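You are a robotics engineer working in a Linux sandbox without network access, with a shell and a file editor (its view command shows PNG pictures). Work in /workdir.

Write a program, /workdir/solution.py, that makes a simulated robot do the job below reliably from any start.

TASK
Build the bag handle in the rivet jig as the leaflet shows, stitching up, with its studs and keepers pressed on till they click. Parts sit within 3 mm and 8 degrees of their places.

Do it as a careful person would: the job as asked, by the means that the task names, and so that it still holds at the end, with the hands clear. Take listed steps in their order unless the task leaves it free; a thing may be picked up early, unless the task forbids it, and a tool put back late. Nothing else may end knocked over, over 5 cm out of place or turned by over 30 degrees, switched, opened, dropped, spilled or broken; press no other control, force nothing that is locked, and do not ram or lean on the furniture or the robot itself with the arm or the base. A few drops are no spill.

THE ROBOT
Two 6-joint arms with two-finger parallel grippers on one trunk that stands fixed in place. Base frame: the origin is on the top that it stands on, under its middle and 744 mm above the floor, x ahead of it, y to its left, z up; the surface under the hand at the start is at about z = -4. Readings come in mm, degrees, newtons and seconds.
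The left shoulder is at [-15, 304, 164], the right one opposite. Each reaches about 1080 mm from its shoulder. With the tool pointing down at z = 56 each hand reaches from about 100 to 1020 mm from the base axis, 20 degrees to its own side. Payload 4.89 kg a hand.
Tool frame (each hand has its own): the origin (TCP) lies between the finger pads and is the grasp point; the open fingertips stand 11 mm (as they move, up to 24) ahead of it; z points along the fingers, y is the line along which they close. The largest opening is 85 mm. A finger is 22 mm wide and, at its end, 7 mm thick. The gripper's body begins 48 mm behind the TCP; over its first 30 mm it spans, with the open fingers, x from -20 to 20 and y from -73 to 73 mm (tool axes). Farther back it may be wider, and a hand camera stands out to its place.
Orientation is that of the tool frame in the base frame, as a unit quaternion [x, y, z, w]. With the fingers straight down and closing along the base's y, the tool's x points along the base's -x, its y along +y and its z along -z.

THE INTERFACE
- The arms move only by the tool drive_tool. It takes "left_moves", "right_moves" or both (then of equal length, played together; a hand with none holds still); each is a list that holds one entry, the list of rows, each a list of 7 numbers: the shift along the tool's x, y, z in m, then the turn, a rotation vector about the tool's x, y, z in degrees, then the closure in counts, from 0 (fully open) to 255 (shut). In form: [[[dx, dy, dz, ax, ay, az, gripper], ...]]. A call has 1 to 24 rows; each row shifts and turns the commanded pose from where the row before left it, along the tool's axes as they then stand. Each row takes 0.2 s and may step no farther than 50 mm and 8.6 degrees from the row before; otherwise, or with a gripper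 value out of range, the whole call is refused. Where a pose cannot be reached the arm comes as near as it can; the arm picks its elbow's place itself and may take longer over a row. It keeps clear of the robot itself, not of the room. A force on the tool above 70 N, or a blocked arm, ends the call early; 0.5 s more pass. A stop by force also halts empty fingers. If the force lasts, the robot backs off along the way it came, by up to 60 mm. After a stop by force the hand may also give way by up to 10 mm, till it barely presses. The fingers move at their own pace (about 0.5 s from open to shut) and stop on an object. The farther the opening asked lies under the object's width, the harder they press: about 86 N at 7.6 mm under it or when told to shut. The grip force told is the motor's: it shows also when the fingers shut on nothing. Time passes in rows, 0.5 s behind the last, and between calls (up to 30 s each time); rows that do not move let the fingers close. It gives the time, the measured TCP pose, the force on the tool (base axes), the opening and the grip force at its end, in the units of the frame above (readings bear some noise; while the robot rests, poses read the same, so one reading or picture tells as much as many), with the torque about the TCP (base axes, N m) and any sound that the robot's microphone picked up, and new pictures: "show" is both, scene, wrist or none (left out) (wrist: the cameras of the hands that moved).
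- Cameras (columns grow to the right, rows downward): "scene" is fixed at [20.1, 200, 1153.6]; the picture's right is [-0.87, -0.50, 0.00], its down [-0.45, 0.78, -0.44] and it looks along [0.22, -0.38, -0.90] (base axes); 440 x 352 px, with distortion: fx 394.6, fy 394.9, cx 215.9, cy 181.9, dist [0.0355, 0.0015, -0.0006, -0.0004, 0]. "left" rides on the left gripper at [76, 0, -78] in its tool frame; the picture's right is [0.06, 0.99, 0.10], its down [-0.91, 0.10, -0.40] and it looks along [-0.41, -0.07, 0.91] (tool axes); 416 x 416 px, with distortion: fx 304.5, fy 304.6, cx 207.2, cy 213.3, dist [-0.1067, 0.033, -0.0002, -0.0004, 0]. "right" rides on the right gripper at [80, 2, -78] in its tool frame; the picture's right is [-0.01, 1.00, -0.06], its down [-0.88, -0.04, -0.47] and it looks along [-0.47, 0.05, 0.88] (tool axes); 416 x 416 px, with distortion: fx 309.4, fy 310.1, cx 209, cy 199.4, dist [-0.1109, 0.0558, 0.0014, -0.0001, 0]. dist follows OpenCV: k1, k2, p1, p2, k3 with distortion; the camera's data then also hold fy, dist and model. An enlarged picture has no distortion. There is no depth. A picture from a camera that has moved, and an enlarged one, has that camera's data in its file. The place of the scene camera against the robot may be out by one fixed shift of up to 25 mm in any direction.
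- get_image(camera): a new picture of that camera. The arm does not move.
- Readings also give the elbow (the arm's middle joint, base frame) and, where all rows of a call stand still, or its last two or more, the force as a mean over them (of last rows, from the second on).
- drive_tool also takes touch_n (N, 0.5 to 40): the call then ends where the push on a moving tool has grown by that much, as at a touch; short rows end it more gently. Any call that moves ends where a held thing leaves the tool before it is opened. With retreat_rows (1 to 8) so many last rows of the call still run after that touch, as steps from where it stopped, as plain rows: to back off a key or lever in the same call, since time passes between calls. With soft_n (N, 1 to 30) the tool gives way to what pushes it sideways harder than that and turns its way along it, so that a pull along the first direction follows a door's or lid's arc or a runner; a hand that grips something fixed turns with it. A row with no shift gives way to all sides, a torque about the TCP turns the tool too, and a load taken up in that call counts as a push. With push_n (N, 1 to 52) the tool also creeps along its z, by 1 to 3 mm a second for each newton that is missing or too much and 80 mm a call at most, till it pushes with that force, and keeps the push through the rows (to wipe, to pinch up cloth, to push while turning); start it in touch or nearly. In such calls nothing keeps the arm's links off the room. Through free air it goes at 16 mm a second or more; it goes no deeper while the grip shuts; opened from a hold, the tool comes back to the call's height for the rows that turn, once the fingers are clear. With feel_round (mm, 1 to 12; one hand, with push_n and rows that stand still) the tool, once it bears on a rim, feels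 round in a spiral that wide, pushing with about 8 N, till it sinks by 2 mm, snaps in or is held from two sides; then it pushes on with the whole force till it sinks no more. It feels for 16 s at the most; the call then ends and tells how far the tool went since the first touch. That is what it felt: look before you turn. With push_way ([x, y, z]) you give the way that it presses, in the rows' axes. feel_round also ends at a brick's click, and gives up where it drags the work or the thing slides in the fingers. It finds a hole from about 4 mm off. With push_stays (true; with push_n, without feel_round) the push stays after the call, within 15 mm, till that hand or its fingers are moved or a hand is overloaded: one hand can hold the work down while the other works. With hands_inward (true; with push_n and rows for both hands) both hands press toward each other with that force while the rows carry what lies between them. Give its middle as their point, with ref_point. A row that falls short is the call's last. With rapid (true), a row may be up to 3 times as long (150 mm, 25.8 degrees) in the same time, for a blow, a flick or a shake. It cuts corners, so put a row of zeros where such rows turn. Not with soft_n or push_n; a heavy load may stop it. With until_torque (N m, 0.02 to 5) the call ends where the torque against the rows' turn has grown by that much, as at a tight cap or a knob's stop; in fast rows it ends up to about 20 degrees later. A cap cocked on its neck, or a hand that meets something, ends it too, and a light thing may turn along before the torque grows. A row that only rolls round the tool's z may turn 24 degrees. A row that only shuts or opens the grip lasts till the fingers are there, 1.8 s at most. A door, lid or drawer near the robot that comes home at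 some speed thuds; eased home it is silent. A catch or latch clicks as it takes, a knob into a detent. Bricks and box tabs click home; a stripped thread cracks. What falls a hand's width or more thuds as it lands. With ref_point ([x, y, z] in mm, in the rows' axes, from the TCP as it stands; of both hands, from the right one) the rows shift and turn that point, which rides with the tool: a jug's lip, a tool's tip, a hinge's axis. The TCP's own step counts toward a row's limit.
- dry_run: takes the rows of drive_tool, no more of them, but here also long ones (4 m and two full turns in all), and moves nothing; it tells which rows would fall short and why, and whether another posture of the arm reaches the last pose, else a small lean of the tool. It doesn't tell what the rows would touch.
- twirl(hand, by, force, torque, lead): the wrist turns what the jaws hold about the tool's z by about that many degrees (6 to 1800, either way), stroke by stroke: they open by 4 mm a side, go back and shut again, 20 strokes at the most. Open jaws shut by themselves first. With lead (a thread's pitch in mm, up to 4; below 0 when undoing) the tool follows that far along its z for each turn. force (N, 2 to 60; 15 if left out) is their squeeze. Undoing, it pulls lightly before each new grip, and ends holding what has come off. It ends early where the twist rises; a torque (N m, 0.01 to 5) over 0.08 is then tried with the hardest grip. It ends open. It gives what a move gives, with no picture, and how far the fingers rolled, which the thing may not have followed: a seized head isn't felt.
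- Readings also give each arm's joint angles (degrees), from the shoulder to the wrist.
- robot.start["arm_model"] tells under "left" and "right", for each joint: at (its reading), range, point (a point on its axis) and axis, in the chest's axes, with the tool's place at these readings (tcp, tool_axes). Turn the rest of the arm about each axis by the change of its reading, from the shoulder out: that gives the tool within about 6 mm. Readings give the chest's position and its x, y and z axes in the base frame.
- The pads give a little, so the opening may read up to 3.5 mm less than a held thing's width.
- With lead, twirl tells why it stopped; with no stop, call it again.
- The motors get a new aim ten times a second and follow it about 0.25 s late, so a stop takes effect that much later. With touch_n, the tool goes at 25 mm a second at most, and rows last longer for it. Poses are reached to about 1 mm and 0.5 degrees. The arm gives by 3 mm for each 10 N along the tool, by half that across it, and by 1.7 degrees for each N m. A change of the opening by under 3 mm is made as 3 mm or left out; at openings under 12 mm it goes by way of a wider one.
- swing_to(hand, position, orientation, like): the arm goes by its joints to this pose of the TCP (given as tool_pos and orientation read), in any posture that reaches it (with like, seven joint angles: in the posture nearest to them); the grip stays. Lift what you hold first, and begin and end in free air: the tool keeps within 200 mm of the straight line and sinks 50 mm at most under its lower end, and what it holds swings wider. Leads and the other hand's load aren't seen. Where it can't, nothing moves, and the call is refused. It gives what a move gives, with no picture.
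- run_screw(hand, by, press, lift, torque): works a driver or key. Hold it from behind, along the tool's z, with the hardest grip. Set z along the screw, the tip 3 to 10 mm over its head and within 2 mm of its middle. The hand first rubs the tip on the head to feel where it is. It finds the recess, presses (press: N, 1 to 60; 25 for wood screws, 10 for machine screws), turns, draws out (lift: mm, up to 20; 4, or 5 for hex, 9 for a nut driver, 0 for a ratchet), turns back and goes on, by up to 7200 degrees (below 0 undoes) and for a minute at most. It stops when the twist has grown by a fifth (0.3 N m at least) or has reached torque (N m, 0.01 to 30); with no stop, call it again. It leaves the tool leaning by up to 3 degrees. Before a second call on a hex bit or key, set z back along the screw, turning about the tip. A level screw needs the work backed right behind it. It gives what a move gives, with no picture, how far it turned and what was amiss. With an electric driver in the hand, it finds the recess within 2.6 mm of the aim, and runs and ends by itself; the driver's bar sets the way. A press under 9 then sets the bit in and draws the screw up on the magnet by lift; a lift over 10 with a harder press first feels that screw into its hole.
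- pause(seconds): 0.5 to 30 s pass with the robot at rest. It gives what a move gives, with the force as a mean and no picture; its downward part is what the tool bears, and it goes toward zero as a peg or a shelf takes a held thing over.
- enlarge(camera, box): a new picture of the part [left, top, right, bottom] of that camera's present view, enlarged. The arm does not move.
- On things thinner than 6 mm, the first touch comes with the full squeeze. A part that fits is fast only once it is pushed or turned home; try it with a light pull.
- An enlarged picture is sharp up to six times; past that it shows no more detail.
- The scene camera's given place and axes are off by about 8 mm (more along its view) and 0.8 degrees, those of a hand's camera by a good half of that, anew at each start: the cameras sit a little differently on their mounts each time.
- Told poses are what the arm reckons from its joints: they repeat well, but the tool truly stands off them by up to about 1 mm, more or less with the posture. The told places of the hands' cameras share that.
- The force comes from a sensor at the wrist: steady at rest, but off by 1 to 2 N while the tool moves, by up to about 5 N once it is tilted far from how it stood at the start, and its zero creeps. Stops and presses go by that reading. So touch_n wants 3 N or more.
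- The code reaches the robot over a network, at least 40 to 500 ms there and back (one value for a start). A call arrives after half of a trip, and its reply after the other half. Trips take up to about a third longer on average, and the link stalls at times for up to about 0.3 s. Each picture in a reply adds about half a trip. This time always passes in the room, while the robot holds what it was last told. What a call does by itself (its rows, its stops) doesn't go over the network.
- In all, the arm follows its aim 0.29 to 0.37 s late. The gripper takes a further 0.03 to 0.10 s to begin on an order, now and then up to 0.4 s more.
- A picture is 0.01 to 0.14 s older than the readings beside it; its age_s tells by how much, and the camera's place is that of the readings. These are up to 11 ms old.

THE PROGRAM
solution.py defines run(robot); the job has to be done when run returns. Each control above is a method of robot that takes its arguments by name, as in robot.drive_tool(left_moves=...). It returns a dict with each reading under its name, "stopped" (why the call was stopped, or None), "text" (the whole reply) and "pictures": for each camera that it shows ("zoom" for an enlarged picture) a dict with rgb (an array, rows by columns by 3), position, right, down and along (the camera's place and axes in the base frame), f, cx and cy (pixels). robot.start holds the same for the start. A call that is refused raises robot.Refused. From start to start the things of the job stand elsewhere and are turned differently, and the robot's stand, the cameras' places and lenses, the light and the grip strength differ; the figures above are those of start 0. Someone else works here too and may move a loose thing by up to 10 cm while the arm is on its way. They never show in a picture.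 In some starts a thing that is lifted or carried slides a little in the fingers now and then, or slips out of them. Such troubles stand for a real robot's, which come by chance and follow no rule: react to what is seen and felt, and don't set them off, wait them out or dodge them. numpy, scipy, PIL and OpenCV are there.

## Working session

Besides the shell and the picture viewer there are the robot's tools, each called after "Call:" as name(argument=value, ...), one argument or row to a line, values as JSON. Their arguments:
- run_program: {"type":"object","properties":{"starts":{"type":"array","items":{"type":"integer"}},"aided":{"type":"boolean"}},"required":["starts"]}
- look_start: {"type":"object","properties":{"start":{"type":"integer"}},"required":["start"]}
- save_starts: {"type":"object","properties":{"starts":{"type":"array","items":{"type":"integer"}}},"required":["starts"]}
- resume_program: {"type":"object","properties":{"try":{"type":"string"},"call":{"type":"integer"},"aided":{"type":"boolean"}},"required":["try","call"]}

Start 0 reads:
t: 0.0
left_tool_pos: [474.9, -10.1, 267.9]
left_orientation: [-0.001, 1.0, 0.0, 0.0]
left_contact_force: [0.0, 0.0, 0.0]
left_ft_torque: [0.0, 0.0, 0.0]
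left_width: 85.0
left_grip_force: 0.1
left_joint angles: [33.1, 13.1, 0.0, 86.9, 100.0, 90.0, 33.1]
left_elbow: [137.1, 362.1, 578.0]
right_tool_pos: [570.7, -558.0, 261.9]
right_orientation: [-0.001, 1.0, 0.0, 0.0]
right_contact_force: [0.0, 0.0, 0.0]
right_ft_torque: [0.0, 0.0, 0.0]
right_width: 85.0
right_grip_force: 0.0
right_joint angles: [-29.8, 3.8, 0.0, 98.6, 102.5, 90.0, -29.9]
right_elbow: [88.0, -427.8, 588.2]
chest position: [-0.2, -0.1, 163.9]
chest axes: [[1.0, 0.0005, 0.0], [-0.0005, 1.0, 0.0], [0.0, 0.0, 1.0]]
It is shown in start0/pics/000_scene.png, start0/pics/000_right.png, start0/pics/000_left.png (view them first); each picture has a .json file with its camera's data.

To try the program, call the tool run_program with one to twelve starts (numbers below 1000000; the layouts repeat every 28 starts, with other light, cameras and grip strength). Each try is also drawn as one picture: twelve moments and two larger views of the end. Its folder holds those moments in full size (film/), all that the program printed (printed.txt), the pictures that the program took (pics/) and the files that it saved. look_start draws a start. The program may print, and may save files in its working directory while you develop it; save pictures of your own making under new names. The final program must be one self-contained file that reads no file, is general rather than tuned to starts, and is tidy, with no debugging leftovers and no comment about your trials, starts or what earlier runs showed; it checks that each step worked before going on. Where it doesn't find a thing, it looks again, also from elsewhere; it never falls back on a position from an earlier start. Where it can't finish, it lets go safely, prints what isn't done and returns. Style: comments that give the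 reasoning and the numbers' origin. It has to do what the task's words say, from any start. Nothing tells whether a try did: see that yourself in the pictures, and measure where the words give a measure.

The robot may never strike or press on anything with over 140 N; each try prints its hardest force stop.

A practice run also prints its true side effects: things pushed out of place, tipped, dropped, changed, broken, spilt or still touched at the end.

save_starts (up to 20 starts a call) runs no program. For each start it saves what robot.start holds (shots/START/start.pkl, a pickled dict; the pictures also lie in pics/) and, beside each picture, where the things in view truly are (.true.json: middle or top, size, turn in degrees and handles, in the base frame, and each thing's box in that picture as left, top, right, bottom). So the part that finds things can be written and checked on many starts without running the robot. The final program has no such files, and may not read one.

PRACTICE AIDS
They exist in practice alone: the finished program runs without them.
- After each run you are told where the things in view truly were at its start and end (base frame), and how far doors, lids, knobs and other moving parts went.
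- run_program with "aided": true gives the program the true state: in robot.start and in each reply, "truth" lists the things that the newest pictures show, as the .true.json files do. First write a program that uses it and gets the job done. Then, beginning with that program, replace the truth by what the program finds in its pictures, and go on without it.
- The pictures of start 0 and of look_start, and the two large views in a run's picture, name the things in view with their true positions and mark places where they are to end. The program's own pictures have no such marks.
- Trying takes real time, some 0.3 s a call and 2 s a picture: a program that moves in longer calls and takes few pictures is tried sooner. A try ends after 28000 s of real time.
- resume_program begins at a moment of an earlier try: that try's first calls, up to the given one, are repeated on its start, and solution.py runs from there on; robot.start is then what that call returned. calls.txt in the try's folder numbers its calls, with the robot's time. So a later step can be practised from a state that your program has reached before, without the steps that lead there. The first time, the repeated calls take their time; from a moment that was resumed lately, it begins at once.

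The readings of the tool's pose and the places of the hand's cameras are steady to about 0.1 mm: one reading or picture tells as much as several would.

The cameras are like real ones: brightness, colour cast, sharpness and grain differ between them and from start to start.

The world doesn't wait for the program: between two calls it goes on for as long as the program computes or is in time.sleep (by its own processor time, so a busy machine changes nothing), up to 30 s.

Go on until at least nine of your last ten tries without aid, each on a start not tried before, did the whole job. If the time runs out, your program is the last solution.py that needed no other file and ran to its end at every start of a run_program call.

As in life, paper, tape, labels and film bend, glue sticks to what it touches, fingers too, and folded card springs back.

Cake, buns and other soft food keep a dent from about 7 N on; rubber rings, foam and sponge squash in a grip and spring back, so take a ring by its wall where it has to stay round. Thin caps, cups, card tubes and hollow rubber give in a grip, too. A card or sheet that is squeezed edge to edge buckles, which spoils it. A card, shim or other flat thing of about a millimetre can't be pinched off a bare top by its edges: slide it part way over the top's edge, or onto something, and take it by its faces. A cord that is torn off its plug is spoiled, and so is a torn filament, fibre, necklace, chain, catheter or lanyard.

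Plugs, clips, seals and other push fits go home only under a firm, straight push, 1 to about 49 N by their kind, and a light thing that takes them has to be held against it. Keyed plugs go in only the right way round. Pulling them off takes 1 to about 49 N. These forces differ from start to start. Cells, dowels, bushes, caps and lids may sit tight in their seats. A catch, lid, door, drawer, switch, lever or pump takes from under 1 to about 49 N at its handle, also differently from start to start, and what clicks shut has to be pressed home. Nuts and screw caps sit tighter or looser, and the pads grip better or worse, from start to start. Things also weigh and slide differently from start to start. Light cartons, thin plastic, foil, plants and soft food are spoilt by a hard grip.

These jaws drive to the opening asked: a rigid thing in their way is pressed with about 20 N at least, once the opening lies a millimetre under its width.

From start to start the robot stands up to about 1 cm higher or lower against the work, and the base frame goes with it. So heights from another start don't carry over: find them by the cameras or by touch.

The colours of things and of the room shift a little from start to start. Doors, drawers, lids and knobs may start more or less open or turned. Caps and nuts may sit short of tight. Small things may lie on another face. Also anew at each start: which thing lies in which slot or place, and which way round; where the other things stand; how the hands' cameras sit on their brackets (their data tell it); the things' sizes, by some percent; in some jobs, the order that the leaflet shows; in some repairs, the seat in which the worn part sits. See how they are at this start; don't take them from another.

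```bash
cd /workdir; ls -laR . | head -50; cat start0/pics/*.json; nproc; free -g
```

```text
.:
total 16
drwxr-xr-x  4 agent agent 4096 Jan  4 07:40 .
drwxr-xr-x 22 root  root  4096 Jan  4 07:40 ..
drwxr-xr-x  2 agent agent 4096 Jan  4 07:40 pics
drwxr-xr-x  3 agent agent 4096 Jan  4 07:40 start0

./pics:
total 8
drwxr-xr-x 2 agent agent 4096 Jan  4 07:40 .
drwxr-xr-x 4 agent agent 4096 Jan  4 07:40 ..

./start0:
total 12
drwxr-xr-x 3 agent agent 4096 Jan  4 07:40 .
drwxr-xr-x 4 agent agent 4096 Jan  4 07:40 ..
drwxr-xr-x 2 agent agent 4096 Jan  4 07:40 pics

./start0/pics:
total 700
drwxr-xr-x 2 agent agent   4096 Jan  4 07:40 .
drwxr-xr-x 3 agent agent   4096 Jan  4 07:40 ..
-rw-r--r-- 1 agent agent    274 Jan  1  1970 000_left.json
-rw-r--r-- 1 agent agent 265520 Jan  1  1970 000_left.png
-rw-r--r-- 1 agent agent    275 Jan  1  1970 000_right.json
-rw-r--r-- 1 agent agent 179778 Jan  1  1970 000_right.png
-rw-r--r-- 1 agent agent    275 Jan  1  1970 000_scene.json
-rw-r--r-- 1 agent agent 247687 Jan  1  1970 000_scene.png
{"position": [399.2, -11.4, 345.6], "right": [-0.0622, 0.9928, -0.1027], "down": [0.9104, 0.0987, 0.4017], "along": [0.4089, -0.0685, -0.91], "f": 304.5, "cx": 207.2, "cy": 213.3, "fy": 304.6, "dist": [-0.1067, 0.033, -0.0002, -0.0004, 0], "model": "radial", "age_s": 0.044}{"position": [491.5, -556.7, 338.7], "right": [0.0121, 0.9981, 0.0596], "down": [0.8812, -0.0388, 0.4711], "along": [0.4726, 0.0468, -0.8801], "f": 309.4, "cx": 209.0, "cy": 199.4, "fy": 310.1, "dist": [-0.1109, 0.0558, 0.0014, -0.0001, 0], "model": "radial", "age_s": 0.022}{"position": [20.1, 200.0, 1153.6], "right": [-0.8673, -0.4978, 0.0], "down": [-0.4463, 0.7775, -0.4431], "along": [0.2206, -0.3843, -0.8965], "f": 394.6, "cx": 215.9, "cy": 181.9, "fy": 394.9, "dist": [0.0355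, 0.0015, -0.0006, -0.0004, 0], "model": "radial", "age_s": 0.026}2
               total        used        free      shared  buff/cache   available
Mem:               3           0           3           0           0           3
Swap:              0           0           0
```

View /workdir/start0/pics/000_scene.png

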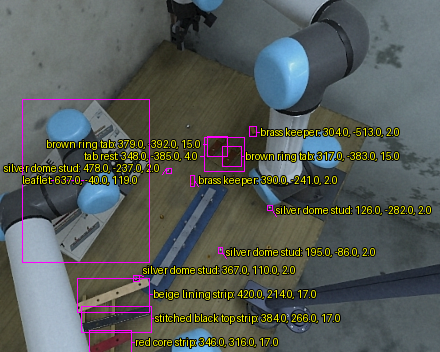

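View /workdir/start0/pics/000_left.png

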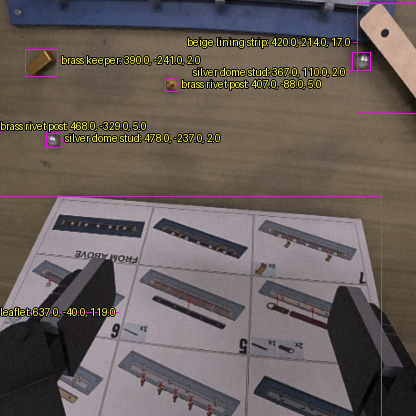

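View /workdir/start0/pics/000_right.png

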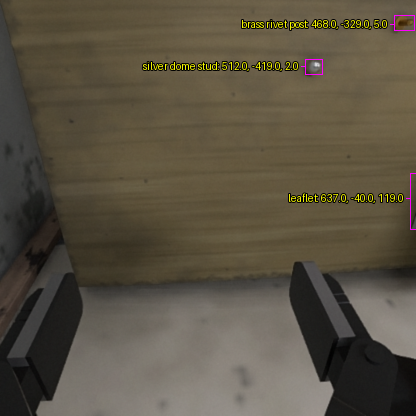

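Call:
save_starts(
  starts=[0,1,2,3,4,5,6,7,8,9,10,11,12,13],
)

```text
shots/0: start.pkl, pics/000_scene.true.json, pics/000_right.true.json, pics/000_left.true.json
shots/1: start.pkl, pics/000_scene.true.json, pics/000_right.true.json, pics/000_left.true.json
shots/2: start.pkl, pics/000_scene.true.json, pics/000_right.true.json, pics/000_left.true.json
shots/3: start.pkl, pics/000_scene.true.json, pics/000_right.true.json, pics/000_left.true.json
shots/4: start.pkl, pics/000_scene.true.json, pics/000_right.true.json, pics/000_left.true.json
shots/5: start.pkl, pics/000_scene.true.json, pics/000_right.true.json, pics/000_left.true.json
shots/6: start.pkl, pics/000_scene.true.json, pics/000_right.true.json, pics/000_left.true.json
shots/7: start.pkl, pics/000_scene.true.json, pics/000_right.true.json, pics/000_left.true.json
shots/8: start.pkl, pics/000_scene.true.json, pics/000_right.true.json, pics/000_left.true.json
shots/9: start.pkl, pics/000_scene.true.json, pics/000_right.true.json, pics/000_left.true.json
shots/10: start.pkl, pics/000_scene.true.json, pics/000_right.true.json, pics/000_left.true.json
shots/11: start.pkl, pics/000_scene.true.json, pics/000_right.true.json, pics/000_left.true.json
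shots/12: start.pkl, pics/000_scene.true.json, pics/000_right.true.json, pics/000_left.true.json
shots/13: start.pkl, pics/000_scene.true.json, pics/000_right.true.json, pics/000_left.true.json
```

Call:
look_start(
  start=1,
)

```text
t: 0.0
left_tool_pos: [471.7, -53.1, 244.8]
left_orientation: [0.0, 1.0, 0.0, 0.001]
left_contact_force: [0.0, 0.0, 0.0]
left_ft_torque: [0.0, 0.0, 0.0]
left_width: 85.1
left_grip_force: 0.0
left_joint angles: [36.7, 17.7, 0.0, 84.4, 102.1, 90.1, 36.7]
left_elbow: [159.1, 337.1, 569.0]
right_tool_pos: [476.3, -646.4, 313.3]
right_orientation: [0.0, 1.0, 0.0, -0.001]
right_contact_force: [0.0, 0.0, 0.0]
right_ft_torque: [0.0, 0.0, 0.0]
right_width: 85.1
right_grip_force: 0.1
right_joint angles: [-44.9, -4.9, 0.0, 99.5, 94.6, 90.1, -44.9]
right_elbow: [40.0, -390.1, 588.1]
chest position: [-0.1, 0.1, 164.1]
chest axes: [[1.0, 0.0005, 0.0], [-0.0005, 1.0, 0.0], [0.0, 0.0, 1.0]]
pictures: runs/002_start1/pics/000_scene.png, runs/002_start1/pics/000_right.png, runs/002_start1/pics/000_left.png
```

```bash
cd /workdir; ls shots/0 shots/0/pics; cat shots/0/pics/*.true.json; python3 -c "
import pickle
d=pickle.load(open('shots/0/start.pkl','rb'))
for k,v in d.items():
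    if k=='pictures':
        for c,p in v.items(): print(c,{a:(b if a!='rgb' else b.shape) for a,b in p.items()})
    else: print(k,v)
"; python3 -c "import cv2,scipy,numpy,sys;print(cv2.__version__,scipy.__version__,numpy.__version__,sys.version)"; pip list 2>/dev/null
```

```text
shots/0:
pics
start.pkl

shots/0/pics:
000_left.json
000_left.png
000_left.true.json
000_right.json
000_right.png
000_right.true.json
000_scene.json
000_scene.png
000_scene.true.json
{"time_s": 0.0, "things": [{"name": "beige lining strip", "centre": [420.0, 214.0, 17.0], "size": [293.0, 25.0, 4.0], "yaw": 50.0, "tilt": 0, "foot_top_z": [15.0, 18.0], "box": [357, 3, 426, 113]}, {"name": "red core strip", "centre": [346.0, 316.0, 17.0], "size": [182.0, 25.0, 4.0], "yaw": -127.0, "tilt": 0, "foot_top_z": [15.0, 18.0]}, {"name": "stitched black top strip", "centre": [384.0, 266.0, 17.0], "size": [293.0, 25.0, 4.0], "yaw": -137.0, "tilt": 0, "foot_top_z": [15.0, 18.0]}, {"name": "brown ring tab", "centre": [317.0, -383.0, 15.0], "size": [85.0, 37.0, 10.0], "yaw": -98.0, "tilt": 0, "foot_top_z": [10.0, 20.0]}, {"name": "brown ring tab", "centre": [379.0, -392.0, 15.0], "size": [85.0, 37.0, 10.0], "yaw": -98.0, "tilt": 0, "foot_top_z": [10.0, 20.0]}, {"name": "brass rivet post", "centre": [468.0, -329.0, 5.0], "size": [13.0, 13.0, 19.0], "yaw": -49.0, "tilt": 0, "foot_top_z": [-4.0, 15.0], "box": [-12, 122, -6, 132]}, {"name": "brass rivet post", "centre": [407.0, -88.0, 5.0], "size": [13.0, 13.0, 19.0], "yaw": -83.0, "tilt": 0, "foot_top_z": [-4.0, 15.0], "box": [165, 78, 177, 91]}, {"name": "brass keeper", "centre": [390.0, -241.0, 2.0], "size": [12.0, 32.0, 12.0], "yaw": -147.0, "tilt": 0, "foot_top_z": [-4.0, 7.0], "box": [25, 49, 57, 76]}, {"name": "brass keeper", "centre": [304.0, -513.0, 2.0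], "size": [12.0, 32.0, 12.0], "yaw": -131.0, "tilt": 0, "foot_top_z": [-4.0, 7.0]}, {"name": "silver dome stud", "centre": [195.0, -86.0, 2.0], "size": [15.0, 15.0, 13.0], "yaw": -107.0, "tilt": 0, "foot_top_z": [-4.0, 9.0]}, {"name": "silver dome stud", "centre": [367.0, 110.0, 2.0], "size": [15.0, 15.0, 13.0], "yaw": -179.0, "tilt": 0, "foot_top_z": [-4.0, 9.0], "box": [352, 52, 370, 70]}, {"name": "silver dome stud", "centre": [126.0, -282.0, 2.0], "size": [15.0, 15.0, 13.0], "yaw": 79.0, "tilt": 0, "foot_top_z": [-4.0, 9.0]}, {"name": "silver dome stud", "centre": [512.0, -419.0, 2.0], "size": [15.0, 15.0, 13.0], "yaw": 68.0, "tilt": 0, "foot_top_z": [-4.0, 9.0]}, {"name": "silver dome stud", "centre": [478.0, -237.0, 2.0], "size": [15.0, 15.0, 13.0], "yaw": 97.0, "tilt": 0, "foot_top_z": [-4.0, 9.0], "box": [46, 133, 61, 147]}, {"name": "leaflet", "centre": [637.0, -40.0, 119.0], "size": [391.0, 179.0, 247.0], "yaw": -89.0, "tilt": 0, "foot_top_z": [-4.0, 243.0], "box": [-13, 196, 381, 429]}, {"name": "tab rest", "centre": [348.0, -385.0, 4.0], "size": [97.0, 97.0, 17.0], "yaw": -98.0, "tilt": 0, "foot_top_z": [-4.0, 13.0]}]}{"time_s": 0.0, "things": [{"name": "beige lining strip", "centre": [420.0, 214.0, 17.0], "size": [293.0, 25.0, 4.0], "yaw": 50.0, "tilt": 0, "foot_top_z": [15.0, 18.0]}, {"name": "red core strip", "centre": [346.0, 316.0, 17.0], "size": [182.0, 25.0, 4.0], "yaw": -127.0, "tilt": 0, "foot_top_z": [15.0, 18.0]}, {"name": "stitched black top strip", "centre": [384.0, 266.0, 17.0], "size": [293.0, 25.0, 4.0], "yaw": -137.0, "tilt": 0, "foot_top_z": [15.0, 18.0]}, {"name": "brown ring tab", "centre": [317.0, -383.0, 15.0], "size": [85.0, 37.0, 10.0], "yaw": -98.0, "tilt": 0, "foot_top_z": [10.0, 20.0]}, {"name": "brown ring tab", "centre": [379.0,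 -392.0, 15.0], "size": [85.0, 37.0, 10.0], "yaw": -98.0, "tilt": 0, "foot_top_z": [10.0, 20.0]}, {"name": "brass rivet post", "centre": [468.0, -329.0, 5.0], "size": [13.0, 13.0, 19.0], "yaw": -49.0, "tilt": 0, "foot_top_z": [-4.0, 15.0], "box": [394, 15, 414, 30]}, {"name": "brass rivet post", "centre": [407.0, -88.0, 5.0], "size": [13.0, 13.0, 19.0], "yaw": -83.0, "tilt": 0, "foot_top_z": [-4.0, 15.0]}, {"name": "brass keeper", "centre": [390.0, -241.0, 2.0], "size": [12.0, 32.0, 12.0], "yaw": -147.0, "tilt": 0, "foot_top_z": [-4.0, 7.0]}, {"name": "brass keeper", "centre": [304.0, -513.0, 2.0], "size": [12.0, 32.0, 12.0], "yaw": -131.0, "tilt": 0, "foot_top_z": [-4.0, 7.0]}, {"name": "silver dome stud", "centre": [195.0, -86.0, 2.0], "size": [15.0, 15.0, 13.0], "yaw": -107.0, "tilt": 0, "foot_top_z": [-4.0, 9.0]}, {"name": "silver dome stud", "centre": [367.0, 110.0, 2.0], "size": [15.0, 15.0, 13.0], "yaw": -179.0, "tilt": 0, "foot_top_z": [-4.0, 9.0]}, {"name": "silver dome stud", "centre": [126.0, -282.0, 2.0], "size": [15.0, 15.0, 13.0], "yaw": 79.0, "tilt": 0, "foot_top_z": [-4.0, 9.0]}, {"name": "silver dome stud", "centre": [512.0, -419.0, 2.0], "size": [15.0, 15.0, 13.0], "yaw": 68.0, "tilt": 0, "foot_top_z": [-4.0, 9.0], "box": [305, 59, 322, 74]}, {"name": "silver dome stud", "centre": [478.0, -237.0, 2.0], "size": [15.0, 15.0, 13.0], "yaw": 97.0, "tilt": 0, "foot_top_z": [-4.0, 9.0]}, {"name": "leaflet", "centre": [637.0, -40.0, 119.0], "size": [391.0, 179.0, 247.0], "yaw": -89.0, "tilt": 0, "foot_top_z": [-4.0, 243.0], "box": [410, 173, 429, 229]}, {"name": "tab rest", "centre": [348.0, -385.0, 4.0], "size": [97.0, 97.0, 17.0], "yaw": -98.0, "tilt": 0, "foot_top_z": [-4.0, 13.0]}]}{"time_s": 0.0, "things": [{"name": "beige lining strip", "centre": [420.0,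 214.0, 17.0], "size": [293.0, 25.0, 4.0], "yaw": 50.0, "tilt": 0, "foot_top_z": [15.0, 18.0], "box": [77, 278, 149, 312]}, {"name": "red core strip", "centre": [346.0, 316.0, 17.0], "size": [182.0, 25.0, 4.0], "yaw": -127.0, "tilt": 0, "foot_top_z": [15.0, 18.0], "box": [89, 330, 131, 357]}, {"name": "stitched black top strip", "centre": [384.0, 266.0, 17.0], "size": [293.0, 25.0, 4.0], "yaw": -137.0, "tilt": 0, "foot_top_z": [15.0, 18.0], "box": [81, 306, 151, 332]}, {"name": "brown ring tab", "centre": [317.0, -383.0, 15.0], "size": [85.0, 37.0, 10.0], "yaw": -98.0, "tilt": 0, "foot_top_z": [10.0, 20.0], "box": [222, 146, 241, 166]}, {"name": "brown ring tab", "centre": [379.0, -392.0, 15.0], "size": [85.0, 37.0, 10.0], "yaw": -98.0, "tilt": 0, "foot_top_z": [10.0, 20.0], "box": [207, 136, 227, 156]}, {"name": "brass rivet post", "centre": [468.0, -329.0, 5.0], "size": [13.0, 13.0, 19.0], "yaw": -49.0, "tilt": 0, "foot_top_z": [-4.0, 15.0]}, {"name": "brass rivet post", "centre": [407.0, -88.0, 5.0], "size": [13.0, 13.0, 19.0], "yaw": -83.0, "tilt": 0, "foot_top_z": [-4.0, 15.0]}, {"name": "brass keeper", "centre": [390.0, -241.0, 2.0], "size": [12.0, 32.0, 12.0], "yaw": -147.0, "tilt": 0, "foot_top_z": [-4.0, 7.0], "box": [190, 175, 194, 186]}, {"name": "brass keeper", "centre": [304.0, -513.0, 2.0], "size": [12.0, 32.0, 12.0], "yaw": -131.0, "tilt": 0, "foot_top_z": [-4.0, 7.0], "box": [249, 126, 256, 136]}, {"name": "silver dome stud", "centre": [195.0, -86.0, 2.0], "size": [15.0, 15.0, 13.0], "yaw": -107.0, "tilt": 0, "foot_top_z": [-4.0, 9.0], "box": [218, 247, 222, 253]}, {"name": "silver dome stud", "centre": [367.0, 110.0, 2.0], "size": [15.0, 15.0, 13.0], "yaw": -179.0, "tilt": 0, "foot_top_z": [-4.0, 9.0], "box": [133, 275, 139, 281]}, {"name": "silver dome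 stud", "centre": [126.0, -282.0, 2.0], "size": [15.0, 15.0, 13.0], "yaw": 79.0, "tilt": 0, "foot_top_z": [-4.0, 9.0], "box": [267, 205, 272, 210]}, {"name": "silver dome stud", "centre": [512.0, -419.0, 2.0], "size": [15.0, 15.0, 13.0], "yaw": 68.0, "tilt": 0, "foot_top_z": [-4.0, 9.0]}, {"name": "silver dome stud", "centre": [478.0, -237.0, 2.0], "size": [15.0, 15.0, 13.0], "yaw": 97.0, "tilt": 0, "foot_top_z": [-4.0, 9.0], "box": [166, 168, 171, 173]}, {"name": "leaflet", "centre": [637.0, -40.0, 119.0], "size": [391.0, 179.0, 247.0], "yaw": -89.0, "tilt": 0, "foot_top_z": [-4.0, 243.0], "box": [22, 99, 149, 262]}, {"name": "tab rest", "centre": [348.0, -385.0, 4.0], "size": [97.0, 97.0, 17.0], "yaw": -98.0, "tilt": 0, "foot_top_z": [-4.0, 13.0], "box": [204, 137, 244, 171]}]}stopped None
text t: 0.0
left_tool_pos: [474.9, -10.1, 267.9]
left_orientation: [-0.001, 1.0, 0.0, 0.0]
left_contact_force: [0.0, 0.0, 0.0]
left_ft_torque: [0.0, 0.0, 0.0]
left_width: 85.0
left_grip_force: 0.1
left_joint angles: [33.1, 13.1, 0.0, 86.9, 100.0, 90.0, 33.1]
left_elbow: [137.1, 362.1, 578.0]
right_tool_pos: [570.7, -558.0, 261.9]
right_orientation: [-0.001, 1.0, 0.0, 0.0]
right_contact_force: [0.0, 0.0, 0.0]
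right_ft_torque: [0.0, 0.0, 0.0]
right_width: 85.0
right_grip_force: 0.0
right_joint angles: [-29.8, 3.8, 0.0, 98.6, 102.5, 90.0, -29.9]
right_elbow: [88.0, -427.8, 588.2]
chest position: [-0.2, -0.1, 163.9]
chest axes: [[1.0, 0.0005, 0.0], [-0.0005, 1.0, 0.0], [0.0, 0.0, 1.0]]
t 0.0
left_tool_pos [474.9, -10.1, 267.9]
left_orientation [-0.001, 1.0, 0.0, 0.0]
left_contact_force [0.0, 0.0, 0.0]
left_ft_torque [0.0, 0.0, 0.0]
left_width 85.0
left_grip_force 0.1
left_joint angles [33.1, 13.1, 0.0, 86.9, 100.0, 90.0, 33.1]
left_elbow [137.1, 362.1, 578.0]
right_tool_pos [570.7, -558.0, 261.9]
right_orientation [-0.001, 1.0, 0.0, 0.0]
right_contact_force [0.0, 0.0, 0.0]
right_ft_torque [0.0, 0.0, 0.0]
right_width 85.0
right_grip_force 0.0
right_joint angles [-29.8, 3.8, 0.0, 98.6, 102.5, 90.0, -29.9]
right_elbow [88.0, -427.8, 588.2]
chest position [-0.2, -0.1, 163.9]
chest axes [[1.0, 0.0005, 0.0], [-0.0005, 1.0, 0.0], [0.0, 0.0, 1.0]]
scene {'position': array([  20.1,  200. , 1153.6]), 'right': array([-0.8673, -0.4978,  0.    ]), 'down': array([-0.4463,  0.7775, -0.4431]), 'along': array([ 0.2206, -0.3843, -0.8965]), 'f': 394.6, 'cx': 215.9, 'cy': 181.9, 'fy': 394.9, 'dist': array([ 0.0355,  0.0015, -0.0006, -0.0004,  0.    ]), 'model': 'radial', 'age_s': 0.026, 'rgb': (352, 440, 3)}
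right {'position': array([ 491.5, -556.7,  338.7]), 'right': array([0.0121, 0.9981, 0.0596]), 'down': array([ 0.8812, -0.0388,  0.4711]), 'along': array([ 0.4726,  0.0468, -0.8801]), 'f': 309.4, 'cx': 209.0, 'cy': 199.4, 'fy': 310.1, 'dist': array([-1.109e-01,  5.580e-02,  1.400e-03, -1.000e-04,  0.000e+00]), 'model': 'radial', 'age_s': 0.022, 'rgb': (416, 416, 3)}
left {'position': array([399.2, -11.4, 345.6]), 'right': array([-0.0622,  0.9928, -0.1027]), 'down': array([0.9104, 0.0987, 0.4017]), 'along': array([ 0.4089, -0.0685, -0.91  ]), 'f': 304.5, 'cx': 207.2, 'cy': 213.3, 'fy': 304.6, 'dist': array([-0.1067,  0.033 , -0.0002, -0.0004,  0.    ]), 'model': 'radial', 'age_s': 0.044, 'rgb': (416, 416, 3)}
arm_model {'left': {'at': [33.09, 13.08, 0.0, 86.89, 99.99, 90.0, 33.12], 'range': [[-170.0, 170.0], [-95.0, 112.0], [0.0, 0.0], [2.0, 164.0], [-66.0, 273.0], [-170.0, 170.0], [-175.0, 175.0]], 'point': [[60.0, 420.0, 0.0], [-15.3, 304.4, 0.0], [-15.3, 304.4, 0.0], [136.8, 361.6, 414.0], [460.2, 150.9, 346.2], [390.9, 44.5, 346.2], [474.7, -10.2, 246.2]], 'axis': [[0.0, 0.0, -1.0], [0.5459, 0.8378, 0.0], [0.0, 0.0, 0.0], [0.5459, 0.8378, 0.0], [-0.5459, -0.8378, 0.0], [0.8378, -0.5459, 0.0005], [-0.0004, 0.0002, 1.0]], 'slides': [False, False, False, False, False, False, False], 'tcp': [474.8, -10.2, 104.2], 'tool_axes': [[-1.0, -0.0006, -0.0004], [-0.0006, 1.0, -0.0002], [0.0004, -0.0002, -1.0]]}, 'right': {'at': [-29.83, 3.84, 0.0, 98.56, 102.45, 90.02, -29.85], 'range': [[-170.0, 170.0], [-95.0, 112.0], [0.0, 0.0], [2.0, 164.0], [-66.0, 273.0], [-170.0, 170.0], [-175.0, 175.0]], 'point': [[60.0, -420.0, 0.0], [128.6, -300.3, 0.0], [128.6, -300.3, 0.0], [88.2, -428.1, 424.1], [420.3, -618.5, 339.9], [483.5, -508.4, 339.9], [570.3, -558.2, 240.0]], 'axis': [[0.0, 0.0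, 1.0], [0.4974, 0.8675, 0.0], [0.0, 0.0, 0.0], [0.4974, 0.8675, 0.0], [-0.4974, -0.8675, 0.0], [-0.8675, 0.4974, -0.0009], [0.0006, -0.0008, -1.0]], 'slides': [False, False, False, False, False, False, False], 'tcp': [570.4, -558.3, 97.9], 'tool_axes': [[-1.0, -0.0004, -0.0006], [-0.0004, 1.0, -0.0008], [0.0006, -0.0008, -1.0]]}}
4.12.0 1.16.1 2.3.5 3.13.15 (main, Aug  5 2026, 12:25:43) [GCC 15.3.0]
```

View /workdir/runs/002_start1/pics/000_scene.png

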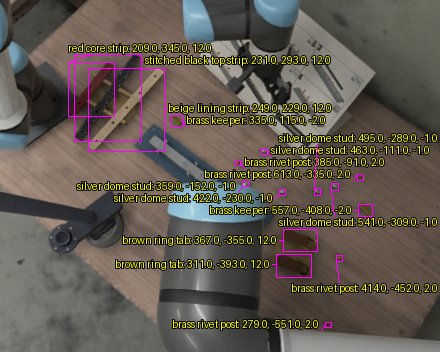

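Call:
save_starts(
  starts=[14,15,16,17,18,19,20,21,22,23,24,25,26,27],
)

```text
shots/14: start.pkl, pics/000_scene.true.json, pics/000_right.true.json, pics/000_left.true.json
shots/15: start.pkl, pics/000_scene.true.json, pics/000_right.true.json, pics/000_left.true.json
shots/16: start.pkl, pics/000_scene.true.json, pics/000_right.true.json, pics/000_left.true.json
shots/17: start.pkl, pics/000_scene.true.json, pics/000_right.true.json, pics/000_left.true.json
shots/18: start.pkl, pics/000_scene.true.json, pics/000_right.true.json, pics/000_left.true.json
shots/19: start.pkl, pics/000_scene.true.json, pics/000_right.true.json, pics/000_left.true.json
shots/20: start.pkl, pics/000_scene.true.json, pics/000_right.true.json, pics/000_left.true.json
shots/21: start.pkl, pics/000_scene.true.json, pics/000_right.true.json, pics/000_left.true.json
shots/22: start.pkl, pics/000_scene.true.json, pics/000_right.true.json, pics/000_left.true.json
shots/23: start.pkl, pics/000_scene.true.json, pics/000_right.true.json, pics/000_left.true.json
shots/24: start.pkl, pics/000_scene.true.json, pics/000_right.true.json, pics/000_left.true.json
shots/25: start.pkl, pics/000_scene.true.json, pics/000_right.true.json, pics/000_left.true.json
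shots/26: start.pkl, pics/000_scene.true.json, pics/000_right.true.json, pics/000_left.true.json
shots/27: start.pkl, pics/000_scene.true.json, pics/000_right.true.json, pics/000_left.true.json
```

```bash
cd /workdir; mkdir -p dev out; cat > dev/mont.py <<'E'
import pickle,numpy as np,cv2,json
for cam in ['scene','left']:
  for g in range(3):
    ims=[]
    for s in range(g*12,min(28,g*12+12)):
        d=pickle.load(open(f'shots/{s}/start.pkl','rb'))
        im=d['pictures'][cam]['rgb'][:,:,::-1].copy()
        cv2.putText(im,str(s),(5,20),0,0.7,(0,255,255),2)
        ims.append(im)
    while len(ims)%4: ims.append(ims[0]*0)
    cv2.imwrite(f'out/m_{cam}{g}.png',np.vstack([np.hstack(ims[i:i+4]) for i in range(0,len(ims),4)]))
for s in range(28):
    d=pickle.load(open(f'shots/{s}/start.pkl','rb'))
    t=json.load(open(f'shots/{s}/pics/000_scene.true.json'))['things']
    print('==',s,d['left_tool_pos'],d['right_tool_pos'],d['pictures']['scene']['position'],d['pictures']['scene']['f'],d['pictures']['left']['f'], d['pictures']['left']['rgb'].shape)
    if s<6:
      for x in t: print('  ',x['name'],x['centre'],x['size'],x['yaw'],x['tilt'],{k:v for k,v in x.items() if k not in('name','centre','size','yaw','tilt','box')})
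E
python3 dev/mont.py
```

```text
== 0 [474.9, -10.1, 267.9] [570.7, -558.0, 261.9] [  20.1  200.  1153.6] 394.6 304.5 (416, 416, 3)
   beige lining strip [420.0, 214.0, 17.0] [293.0, 25.0, 4.0] 50.0 0 {'foot_top_z': [15.0, 18.0]}
   red core strip [346.0, 316.0, 17.0] [182.0, 25.0, 4.0] -127.0 0 {'foot_top_z': [15.0, 18.0]}
   stitched black top strip [384.0, 266.0, 17.0] [293.0, 25.0, 4.0] -137.0 0 {'foot_top_z': [15.0, 18.0]}
   brown ring tab [317.0, -383.0, 15.0] [85.0, 37.0, 10.0] -98.0 0 {'foot_top_z': [10.0, 20.0]}
   brown ring tab [379.0, -392.0, 15.0] [85.0, 37.0, 10.0] -98.0 0 {'foot_top_z': [10.0, 20.0]}
   brass rivet post [468.0, -329.0, 5.0] [13.0, 13.0, 19.0] -49.0 0 {'foot_top_z': [-4.0, 15.0]}
   brass rivet post [407.0, -88.0, 5.0] [13.0, 13.0, 19.0] -83.0 0 {'foot_top_z': [-4.0, 15.0]}
   brass keeper [390.0, -241.0, 2.0] [12.0, 32.0, 12.0] -147.0 0 {'foot_top_z': [-4.0, 7.0]}
   brass keeper [304.0, -513.0, 2.0] [12.0, 32.0, 12.0] -131.0 0 {'foot_top_z': [-4.0, 7.0]}
   silver dome stud [195.0, -86.0, 2.0] [15.0, 15.0, 13.0] -107.0 0 {'foot_top_z': [-4.0, 9.0]}
   silver dome stud [367.0, 110.0, 2.0] [15.0, 15.0, 13.0] -179.0 0 {'foot_top_z': [-4.0, 9.0]}
   silver dome stud [126.0, -282.0, 2.0] [15.0, 15.0, 13.0] 79.0 0 {'foot_top_z': [-4.0, 9.0]}
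   silver dome stud [512.0, -419.0, 2.0] [15.0, 15.0, 13.0] 68.0 0 {'foot_top_z': [-4.0, 9.0]}
   silver dome stud [478.0, -237.0, 2.0] [15.0, 15.0, 13.0] 97.0 0 {'foot_top_z': [-4.0, 9.0]}
   leaflet [637.0, -40.0, 119.0] [391.0, 179.0, 247.0] -89.0 0 {'foot_top_z': [-4.0, 243.0]}
   tab rest [348.0, -385.0, 4.0] [97.0, 97.0, 17.0] -98.0 0 {'foot_top_z': [-4.0, 13.0]}
== 1 [471.7, -53.1, 244.8] [476.3, -646.4, 313.3] [  71.6 -371.7 1100.7] 433.1 325.5 (416, 416, 3)
   stitched black top strip [231.0, 293.0, 12.0] [305.0, 26.0, 4.0] -159.0 0 {'foot_top_z': [10.0, 14.0]}
   red core strip [209.0, 345.0, 12.0] [189.0, 26.0, 4.0] -162.0 0 {'foot_top_z': [10.0, 14.0]}
   beige lining strip [249.0, 229.0, 12.0] [305.0, 26.0, 4.0] 13.0 0 {'foot_top_z': [10.0, 14.0]}
   brown ring tab [311.0, -393.0, 12.0] [89.0, 38.0, 11.0] -64.0 0 {'foot_top_z': [6.0, 17.0]}
   brown ring tab [367.0, -355.0, 12.0] [89.0, 38.0, 11.0] -63.0 0 {'foot_top_z': [6.0, 17.0]}
   brass rivet post [385.0, -91.0, 2.0] [14.0, 14.0, 20.0] -113.0 0 {'foot_top_z': [-8.0, 12.0]}
   brass rivet post [414.0, -452.0, 2.0] [14.0, 14.0, 20.0] -13.0 0 {'foot_top_z': [-8.0, 12.0]}
   brass rivet post [279.0, -551.0, 2.0] [14.0, 14.0, 20.0] 115.0 0 {'foot_top_z': [-8.0, 12.0]}
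   brass rivet post [613.0, -335.0, 2.0] [14.0, 14.0, 20.0] -150.0 0 {'foot_top_z': [-8.0, 12.0]}
   brass keeper [335.0, 115.0, -2.0] [13.0, 34.0, 12.0] 4.0 0 {'foot_top_z': [-8.0, 4.0]}
   brass keeper [557.0, -408.0, -2.0] [13.0, 34.0, 12.0] 5.0 0 {'foot_top_z': [-8.0, 4.0]}
   silver dome stud [359.0, -152.0, -1.0] [16.0, 16.0, 14.0] -131.0 0 {'foot_top_z': [-8.0, 6.0]}
   silver dome stud [422.0, -230.0, -1.0] [16.0, 16.0, 14.0] 172.0 0 {'foot_top_z': [-8.0, 6.0]}
   silver dome stud [541.0, -309.0, -1.0] [16.0, 16.0, 14.0] 142.0 0 {'foot_top_z': [-8.0, 6.0]}
   silver dome stud [463.0, -111.0, -1.0] [16.0, 16.0, 14.0] 56.0 0 {'foot_top_z': [-8.0, 6.0]}
   silver dome stud [495.0, -289.0, -1.0] [16.0, 16.0, 14.0] -72.0 0 {'foot_top_z': [-8.0, 6.0]}
== 2 [614.4, 174.5, 314.6] [544.4, -323.1, 305.2] [100.2 766.3 782.6] 401.0 272.6 (416, 416, 3)
   stitched black top strip [464.0, 376.0, 20.0] [310.0, 27.0, 4.0] -174.0 0 {'foot_top_z': [19.0, 22.0]}
   red core strip [467.0, 432.0, 20.0] [193.0, 27.0, 4.0] 1.0 0 {'foot_top_z': [19.0, 22.0]}
   beige lining strip [462.0, 313.0, 20.0] [310.0, 27.0, 4.0] 177.0 0 {'foot_top_z': [19.0, 22.0]}
   brown ring tab [249.0, -215.0, 19.0] [90.0, 39.0, 11.0] -93.0 0 {'foot_top_z': [14.0, 25.0]}
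   brown ring tab [314.0, -210.0, 19.0] [90.0, 39.0, 11.0] -99.0 0 {'foot_top_z': [14.0, 25.0]}
   brass rivet post [159.0, -118.0, 10.0] [14.0, 14.0, 21.0] -139.0 0 {'foot_top_z': [-1.0, 20.0]}
   brass rivet post [516.0, -146.0, 10.0] [14.0, 14.0, 21.0] 62.0 0 {'foot_top_z': [-1.0, 20.0]}
   brass rivet post [240.0, -8.0, 10.0] [14.0, 14.0, 21.0] -135.0 0 {'foot_top_z': [-1.0, 20.0]}
   brass rivet post [216.0, 43.0, 10.0] [14.0, 14.0, 21.0] -1.0 0 {'foot_top_z': [-1.0, 20.0]}
   brass keeper [359.0, -263.0, 6.0] [13.0, 34.0, 12.0] 83.0 0 {'foot_top_z': [-1.0, 12.0]}
   silver dome stud [464.0, 117.0, 6.0] [16.0, 16.0, 14.0] 97.0 0 {'foot_top_z': [-1.0, 13.0]}
   silver dome stud [385.0, -37.0, 6.0] [16.0, 16.0, 14.0] -23.0 0 {'foot_top_z': [-1.0, 13.0]}
   silver dome stud [425.0, 51.0, 6.0] [16.0, 16.0, 14.0] 13.0 0 {'foot_top_z': [-1.0, 13.0]}
   silver dome stud [383.0, -228.0, 6.0] [16.0, 16.0, 14.0] 171.0 0 {'foot_top_z': [-1.0, 13.0]}
   leaflet [654.0, -23.0, 125.0] [397.0, 182.0, 251.0] -95.0 0 {'foot_top_z': [-1.0, 250.0]}
   leather rest [462.0, 375.0, 9.0] [170.0, 87.0, 19.0] -94.0 0 {'foot_top_z': [-1.0, 19.0]}
== 3 [553.3, -94.3, 278.3] [379.9, -539.0, 288.0] [-80.4  -5.6 813. ] 184.4 307.8 (416, 416, 3)
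   beige lining strip [247.0, 255.0, 19.0] [293.0, 25.0, 4.0] -177.0 0 {'foot_top_z': [18.0, 21.0]}
   red core strip [248.0, 372.0, 19.0] [182.0, 25.0, 4.0] -178.0 0 {'foot_top_z': [18.0, 21.0]}
   stitched black top strip [239.0, 312.0, 19.0] [293.0, 25.0, 4.0] -169.0 0 {'foot_top_z': [18.0, 21.0]}
   brown ring tab [395.0, -351.0, 18.0] [85.0, 37.0, 10.0] -45.0 0 {'foot_top_z': [13.0, 23.0]}
   brown ring tab [441.0, -305.0, 18.0] [85.0, 37.0, 10.0] -22.0 0 {'foot_top_z': [13.0, 24.0]}
   brass rivet post [490.0, -413.0, 8.0] [13.0, 13.0, 19.0] -31.0 0 {'foot_top_z': [-1.0, 18.0]}
   brass rivet post [416.0, -141.0, 8.0] [13.0, 13.0, 19.0] -131.0 0 {'foot_top_z': [-1.0, 18.0]}
   brass rivet post [253.0, -366.0, 8.0] [13.0, 13.0, 19.0] -110.0 0 {'foot_top_z': [-1.0, 18.0]}
   brass rivet post [500.0, -63.0, 8.0] [13.0, 13.0, 19.0] -5.0 0 {'foot_top_z': [-1.0, 18.0]}
   brass rivet post [462.0, -484.0, 8.0] [13.0, 13.0, 19.0] -157.0 0 {'foot_top_z': [-1.0, 18.0]}
   brass keeper [539.0, -270.0, 4.0] [12.0, 32.0, 12.0] -26.0 0 {'foot_top_z': [-1.0, 10.0]}
   brass keeper [292.0, -472.0, 4.0] [12.0, 32.0, 12.0] 141.0 0 {'foot_top_z': [-1.0, 10.0]}
   silver dome stud [286.0, -333.0, 5.0] [15.0, 15.0, 13.0] 119.0 0 {'foot_top_z': [-1.0, 12.0]}
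   silver dome stud [567.0, -311.0, 5.0] [15.0, 15.0, 13.0] -42.0 0 {'foot_top_z': [-1.0, 12.0]}
   silver dome stud [664.0, -354.0, 5.0] [15.0, 15.0, 13.0] -116.0 0 {'foot_top_z': [-1.0, 12.0]}
   silver dome stud [383.0, -496.0, 5.0] [15.0, 15.0, 13.0] -28.0 0 {'foot_top_z': [-1.0, 12.0]}
== 4 [550.8, 225.8, 308.5] [604.7, -215.5, 342.8] [ 32.  851.4 540.7] 368.7 297.2 (416, 416, 3)
   beige lining strip [370.0, 411.0, 19.0] [286.0, 25.0, 3.0] -1.0 0 {'foot_top_z': [18.0, 21.0]}
   red core strip [370.0, 467.0, 19.0] [178.0, 25.0, 3.0] -175.0 0 {'foot_top_z': [18.0, 21.0]}
   stitched black top strip [362.0, 345.0, 19.0] [286.0, 25.0, 3.0] 173.0 0 {'foot_top_z': [18.0, 21.0]}
   brown ring tab [205.0, -223.0, 19.0] [83.0, 36.0, 10.0] -108.0 0 {'foot_top_z': [14.0, 24.0]}
   brown ring tab [265.0, -243.0, 19.0] [83.0, 36.0, 10.0] -108.0 0 {'foot_top_z': [14.0, 24.0]}
   brass rivet post [171.0, 9.0, 9.0] [13.0, 13.0, 19.0] 17.0 0 {'foot_top_z': [0.0, 19.0]}
   brass keeper [441.0, -20.0, 5.0] [12.0, 32.0, 11.0] -132.0 0 {'foot_top_z': [0.0, 11.0]}
   silver dome stud [164.0, -77.0, 6.0] [15.0, 15.0, 13.0] -76.0 0 {'foot_top_z': [0.0, 12.0]}
   silver dome stud [442.0, 214.0, 6.0] [15.0, 15.0, 13.0] 57.0 0 {'foot_top_z': [0.0, 12.0]}
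   silver dome stud [421.0, -207.0, 6.0] [15.0, 15.0, 13.0] -132.0 0 {'foot_top_z': [0.0, 12.0]}
   leaflet [622.0, -63.0, 143.0] [454.0, 208.0, 287.0] -94.0 0 {'foot_top_z': [0.0, 286.0]}
   leather rest [366.0, 406.0, 9.0] [174.0, 90.0, 18.0] -92.0 0 {'foot_top_z': [0.0, 18.0]}
== 5 [529.9, 183.7, 305.7] [529.3, -186.8, 341.7] [-108.4  763.8  717.5] 422.7 298.0 (416, 416, 3)
   stitched black top strip [373.0, 496.0, 19.0] [292.0, 25.0, 4.0] 31.0 0 {'foot_top_z': [17.0, 21.0]}
   red core strip [358.0, 553.0, 19.0] [181.0, 25.0, 4.0] -161.0 0 {'foot_top_z': [17.0, 21.0]}
   beige lining strip [397.0, 437.0, 19.0] [292.0, 25.0, 4.0] 26.0 0 {'foot_top_z': [17.0, 21.0]}
   brown ring tab [287.0, -228.0, 18.0] [85.0, 37.0, 10.0] -99.0 0 {'foot_top_z': [13.0, 23.0]}
   brass rivet post [437.0, 8.0, 9.0] [13.0, 13.0, 19.0] 117.0 0 {'foot_top_z': [-1.0, 18.0]}
   brass rivet post [200.0, 114.0, 9.0] [13.0, 13.0, 19.0] -115.0 0 {'foot_top_z': [-1.0, 18.0]}
   brass rivet post [376.0, 42.0, 9.0] [13.0, 13.0, 19.0] 160.0 0 {'foot_top_z': [-1.0, 18.0]}
   brass rivet post [425.0, -153.0, 9.0] [13.0, 13.0, 19.0] -34.0 0 {'foot_top_z': [-1.0, 18.0]}
   brass keeper [447.0, -109.0, 5.0] [12.0, 32.0, 12.0] -14.0 0 {'foot_top_z': [-1.0, 11.0]}
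   brass keeper [493.0, -224.0, 5.0] [12.0, 32.0, 12.0] -131.0 0 {'foot_top_z': [-1.0, 11.0]}
   silver dome stud [388.0, -108.0, 6.0] [15.0, 15.0, 13.0] -90.0 0 {'foot_top_z': [-1.0, 12.0]}
   silver dome stud [424.0, 79.0, 6.0] [15.0, 15.0, 13.0] -63.0 0 {'foot_top_z': [-1.0, 12.0]}
   silver dome stud [419.0, -304.0, 6.0] [15.0, 15.0, 13.0] -129.0 0 {'foot_top_z': [-1.0, 12.0]}
   silver dome stud [354.0, 111.0, 6.0] [15.0, 15.0, 13.0] 97.0 0 {'foot_top_z': [-1.0, 12.0]}
   leaflet [636.0, 183.0, 131.0] [418.0, 192.0, 264.0] -80.0 0 {'foot_top_z': [-1.0, 263.0]}
   tab rest [258.0, -197.0, 8.0] [95.0, 95.0, 17.0] -111.0 0 {'foot_top_z': [-1.0, 16.0]}
== 6 [484.6, 477.9, 308.2] [474.8, -3.7, 254.4] [-212.6 1060.9  977.5] 483.6 272.0 (416, 416, 3)
== 7 [555.8, 78.2, 312.9] [648.8, -451.7, 271.9] [141.9 794.4 714.7] 464.9 279.1 (416, 416, 3)
== 8 [386.4, -39.6, 339.9] [435.1, -457.8, 333.8] [ -33.2 -770.2  716.5] 462.9 296.3 (416, 416, 3)
== 9 [520.9, 210.3, 242.7] [477.2, -294.3, 340.3] [  51.    76.5 1046.7] 326.6 304.2 (416, 416, 3)
== 10 [517.6, 216.6, 318.9] [688.9, -385.7, 270.7] [-212.   829.4  712.2] 435.0 320.1 (416, 416, 3)
== 11 [469.8, -66.9, 268.6] [318.8, -781.9, 348.0] [157.4 775.8 688.7] 371.8 329.6 (416, 416, 3)
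== 12 [560.1, 29.7, 303.8] [394.6, -447.8, 261.6] [ -94.6 -103.  1025.7] 453.2 310.6 (416, 416, 3)
== 13 [473.8, -25.2, 259.9] [436.7, -402.7, 284.8] [ -65.3 -143.9 1122.4] 425.7 297.1 (416, 416, 3)
== 14 [504.7, 244.7, 280.8] [533.8, -173.0, 250.8] [-46.5 348.8 920.6] 487.7 334.3 (416, 416, 3)
== 15 [556.6, 72.9, 293.7] [567.6, -488.4, 292.9] [-88.3   2.1 807. ] 188.5 323.1 (416, 416, 3)
== 16 [471.6, -51.8, 293.4] [286.6, -764.1, 301.8] [  23.7   93.  1130. ] 460.6 304.7 (416, 416, 3)
== 17 [622.0, -45.2, 246.1] [305.3, -779.1, 338.7] [-86.7 -18.9 809.9] 217.1 317.0 (416, 416, 3)
== 18 [561.3, -8.7, 334.5] [308.4, -781.0, 316.5] [-92.  -17.6 806. ] 173.1 286.8 (416, 416, 3)
== 19 [465.5, -93.7, 265.4] [292.1, -767.7, 307.6] [ -17.3   85.  1105.2] 300.7 312.6 (416, 416, 3)
== 20 [387.1, -23.5, 348.0] [550.0, -556.1, 273.3] [ 120.5 -361.1 1108.3] 433.6 326.4 (416, 416, 3)
== 21 [470.4, -62.7, 271.6] [524.8, -556.6, 301.4] [ 28.  821.5 362.3] 444.0 303.8 (416, 416, 3)
== 22 [387.2, -32.4, 331.8] [543.2, -580.5, 252.2] [-82.3 -24.1 814.2] 189.4 308.9 (416, 416, 3)
== 23 [560.4, -14.6, 324.0] [436.7, -514.3, 247.1] [-1050.1  1410.7  1413.6] 478.0 352.3 (416, 416, 3)
== 24 [529.3, 185.9, 353.0] [633.9, -413.9, 297.5] [ -78.2   33.1 1150.7] 402.9 295.4 (416, 416, 3)
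== 25 [592.8, 289.2, 308.5] [541.2, -148.3, 348.8] [203.5 805.2 780.5] 390.9 326.3 (416, 416, 3)
== 26 [556.3, 74.6, 315.0] [361.2, -720.9, 260.6] [-111.2  -69.2 1111.5] 360.0 301.7 (416, 416, 3)
== 27 [472.8, -35.2, 287.2] [244.6, -780.5, 251.2] [240.9 757.5 778.4] 438.4 316.7 (416, 416, 3)
```

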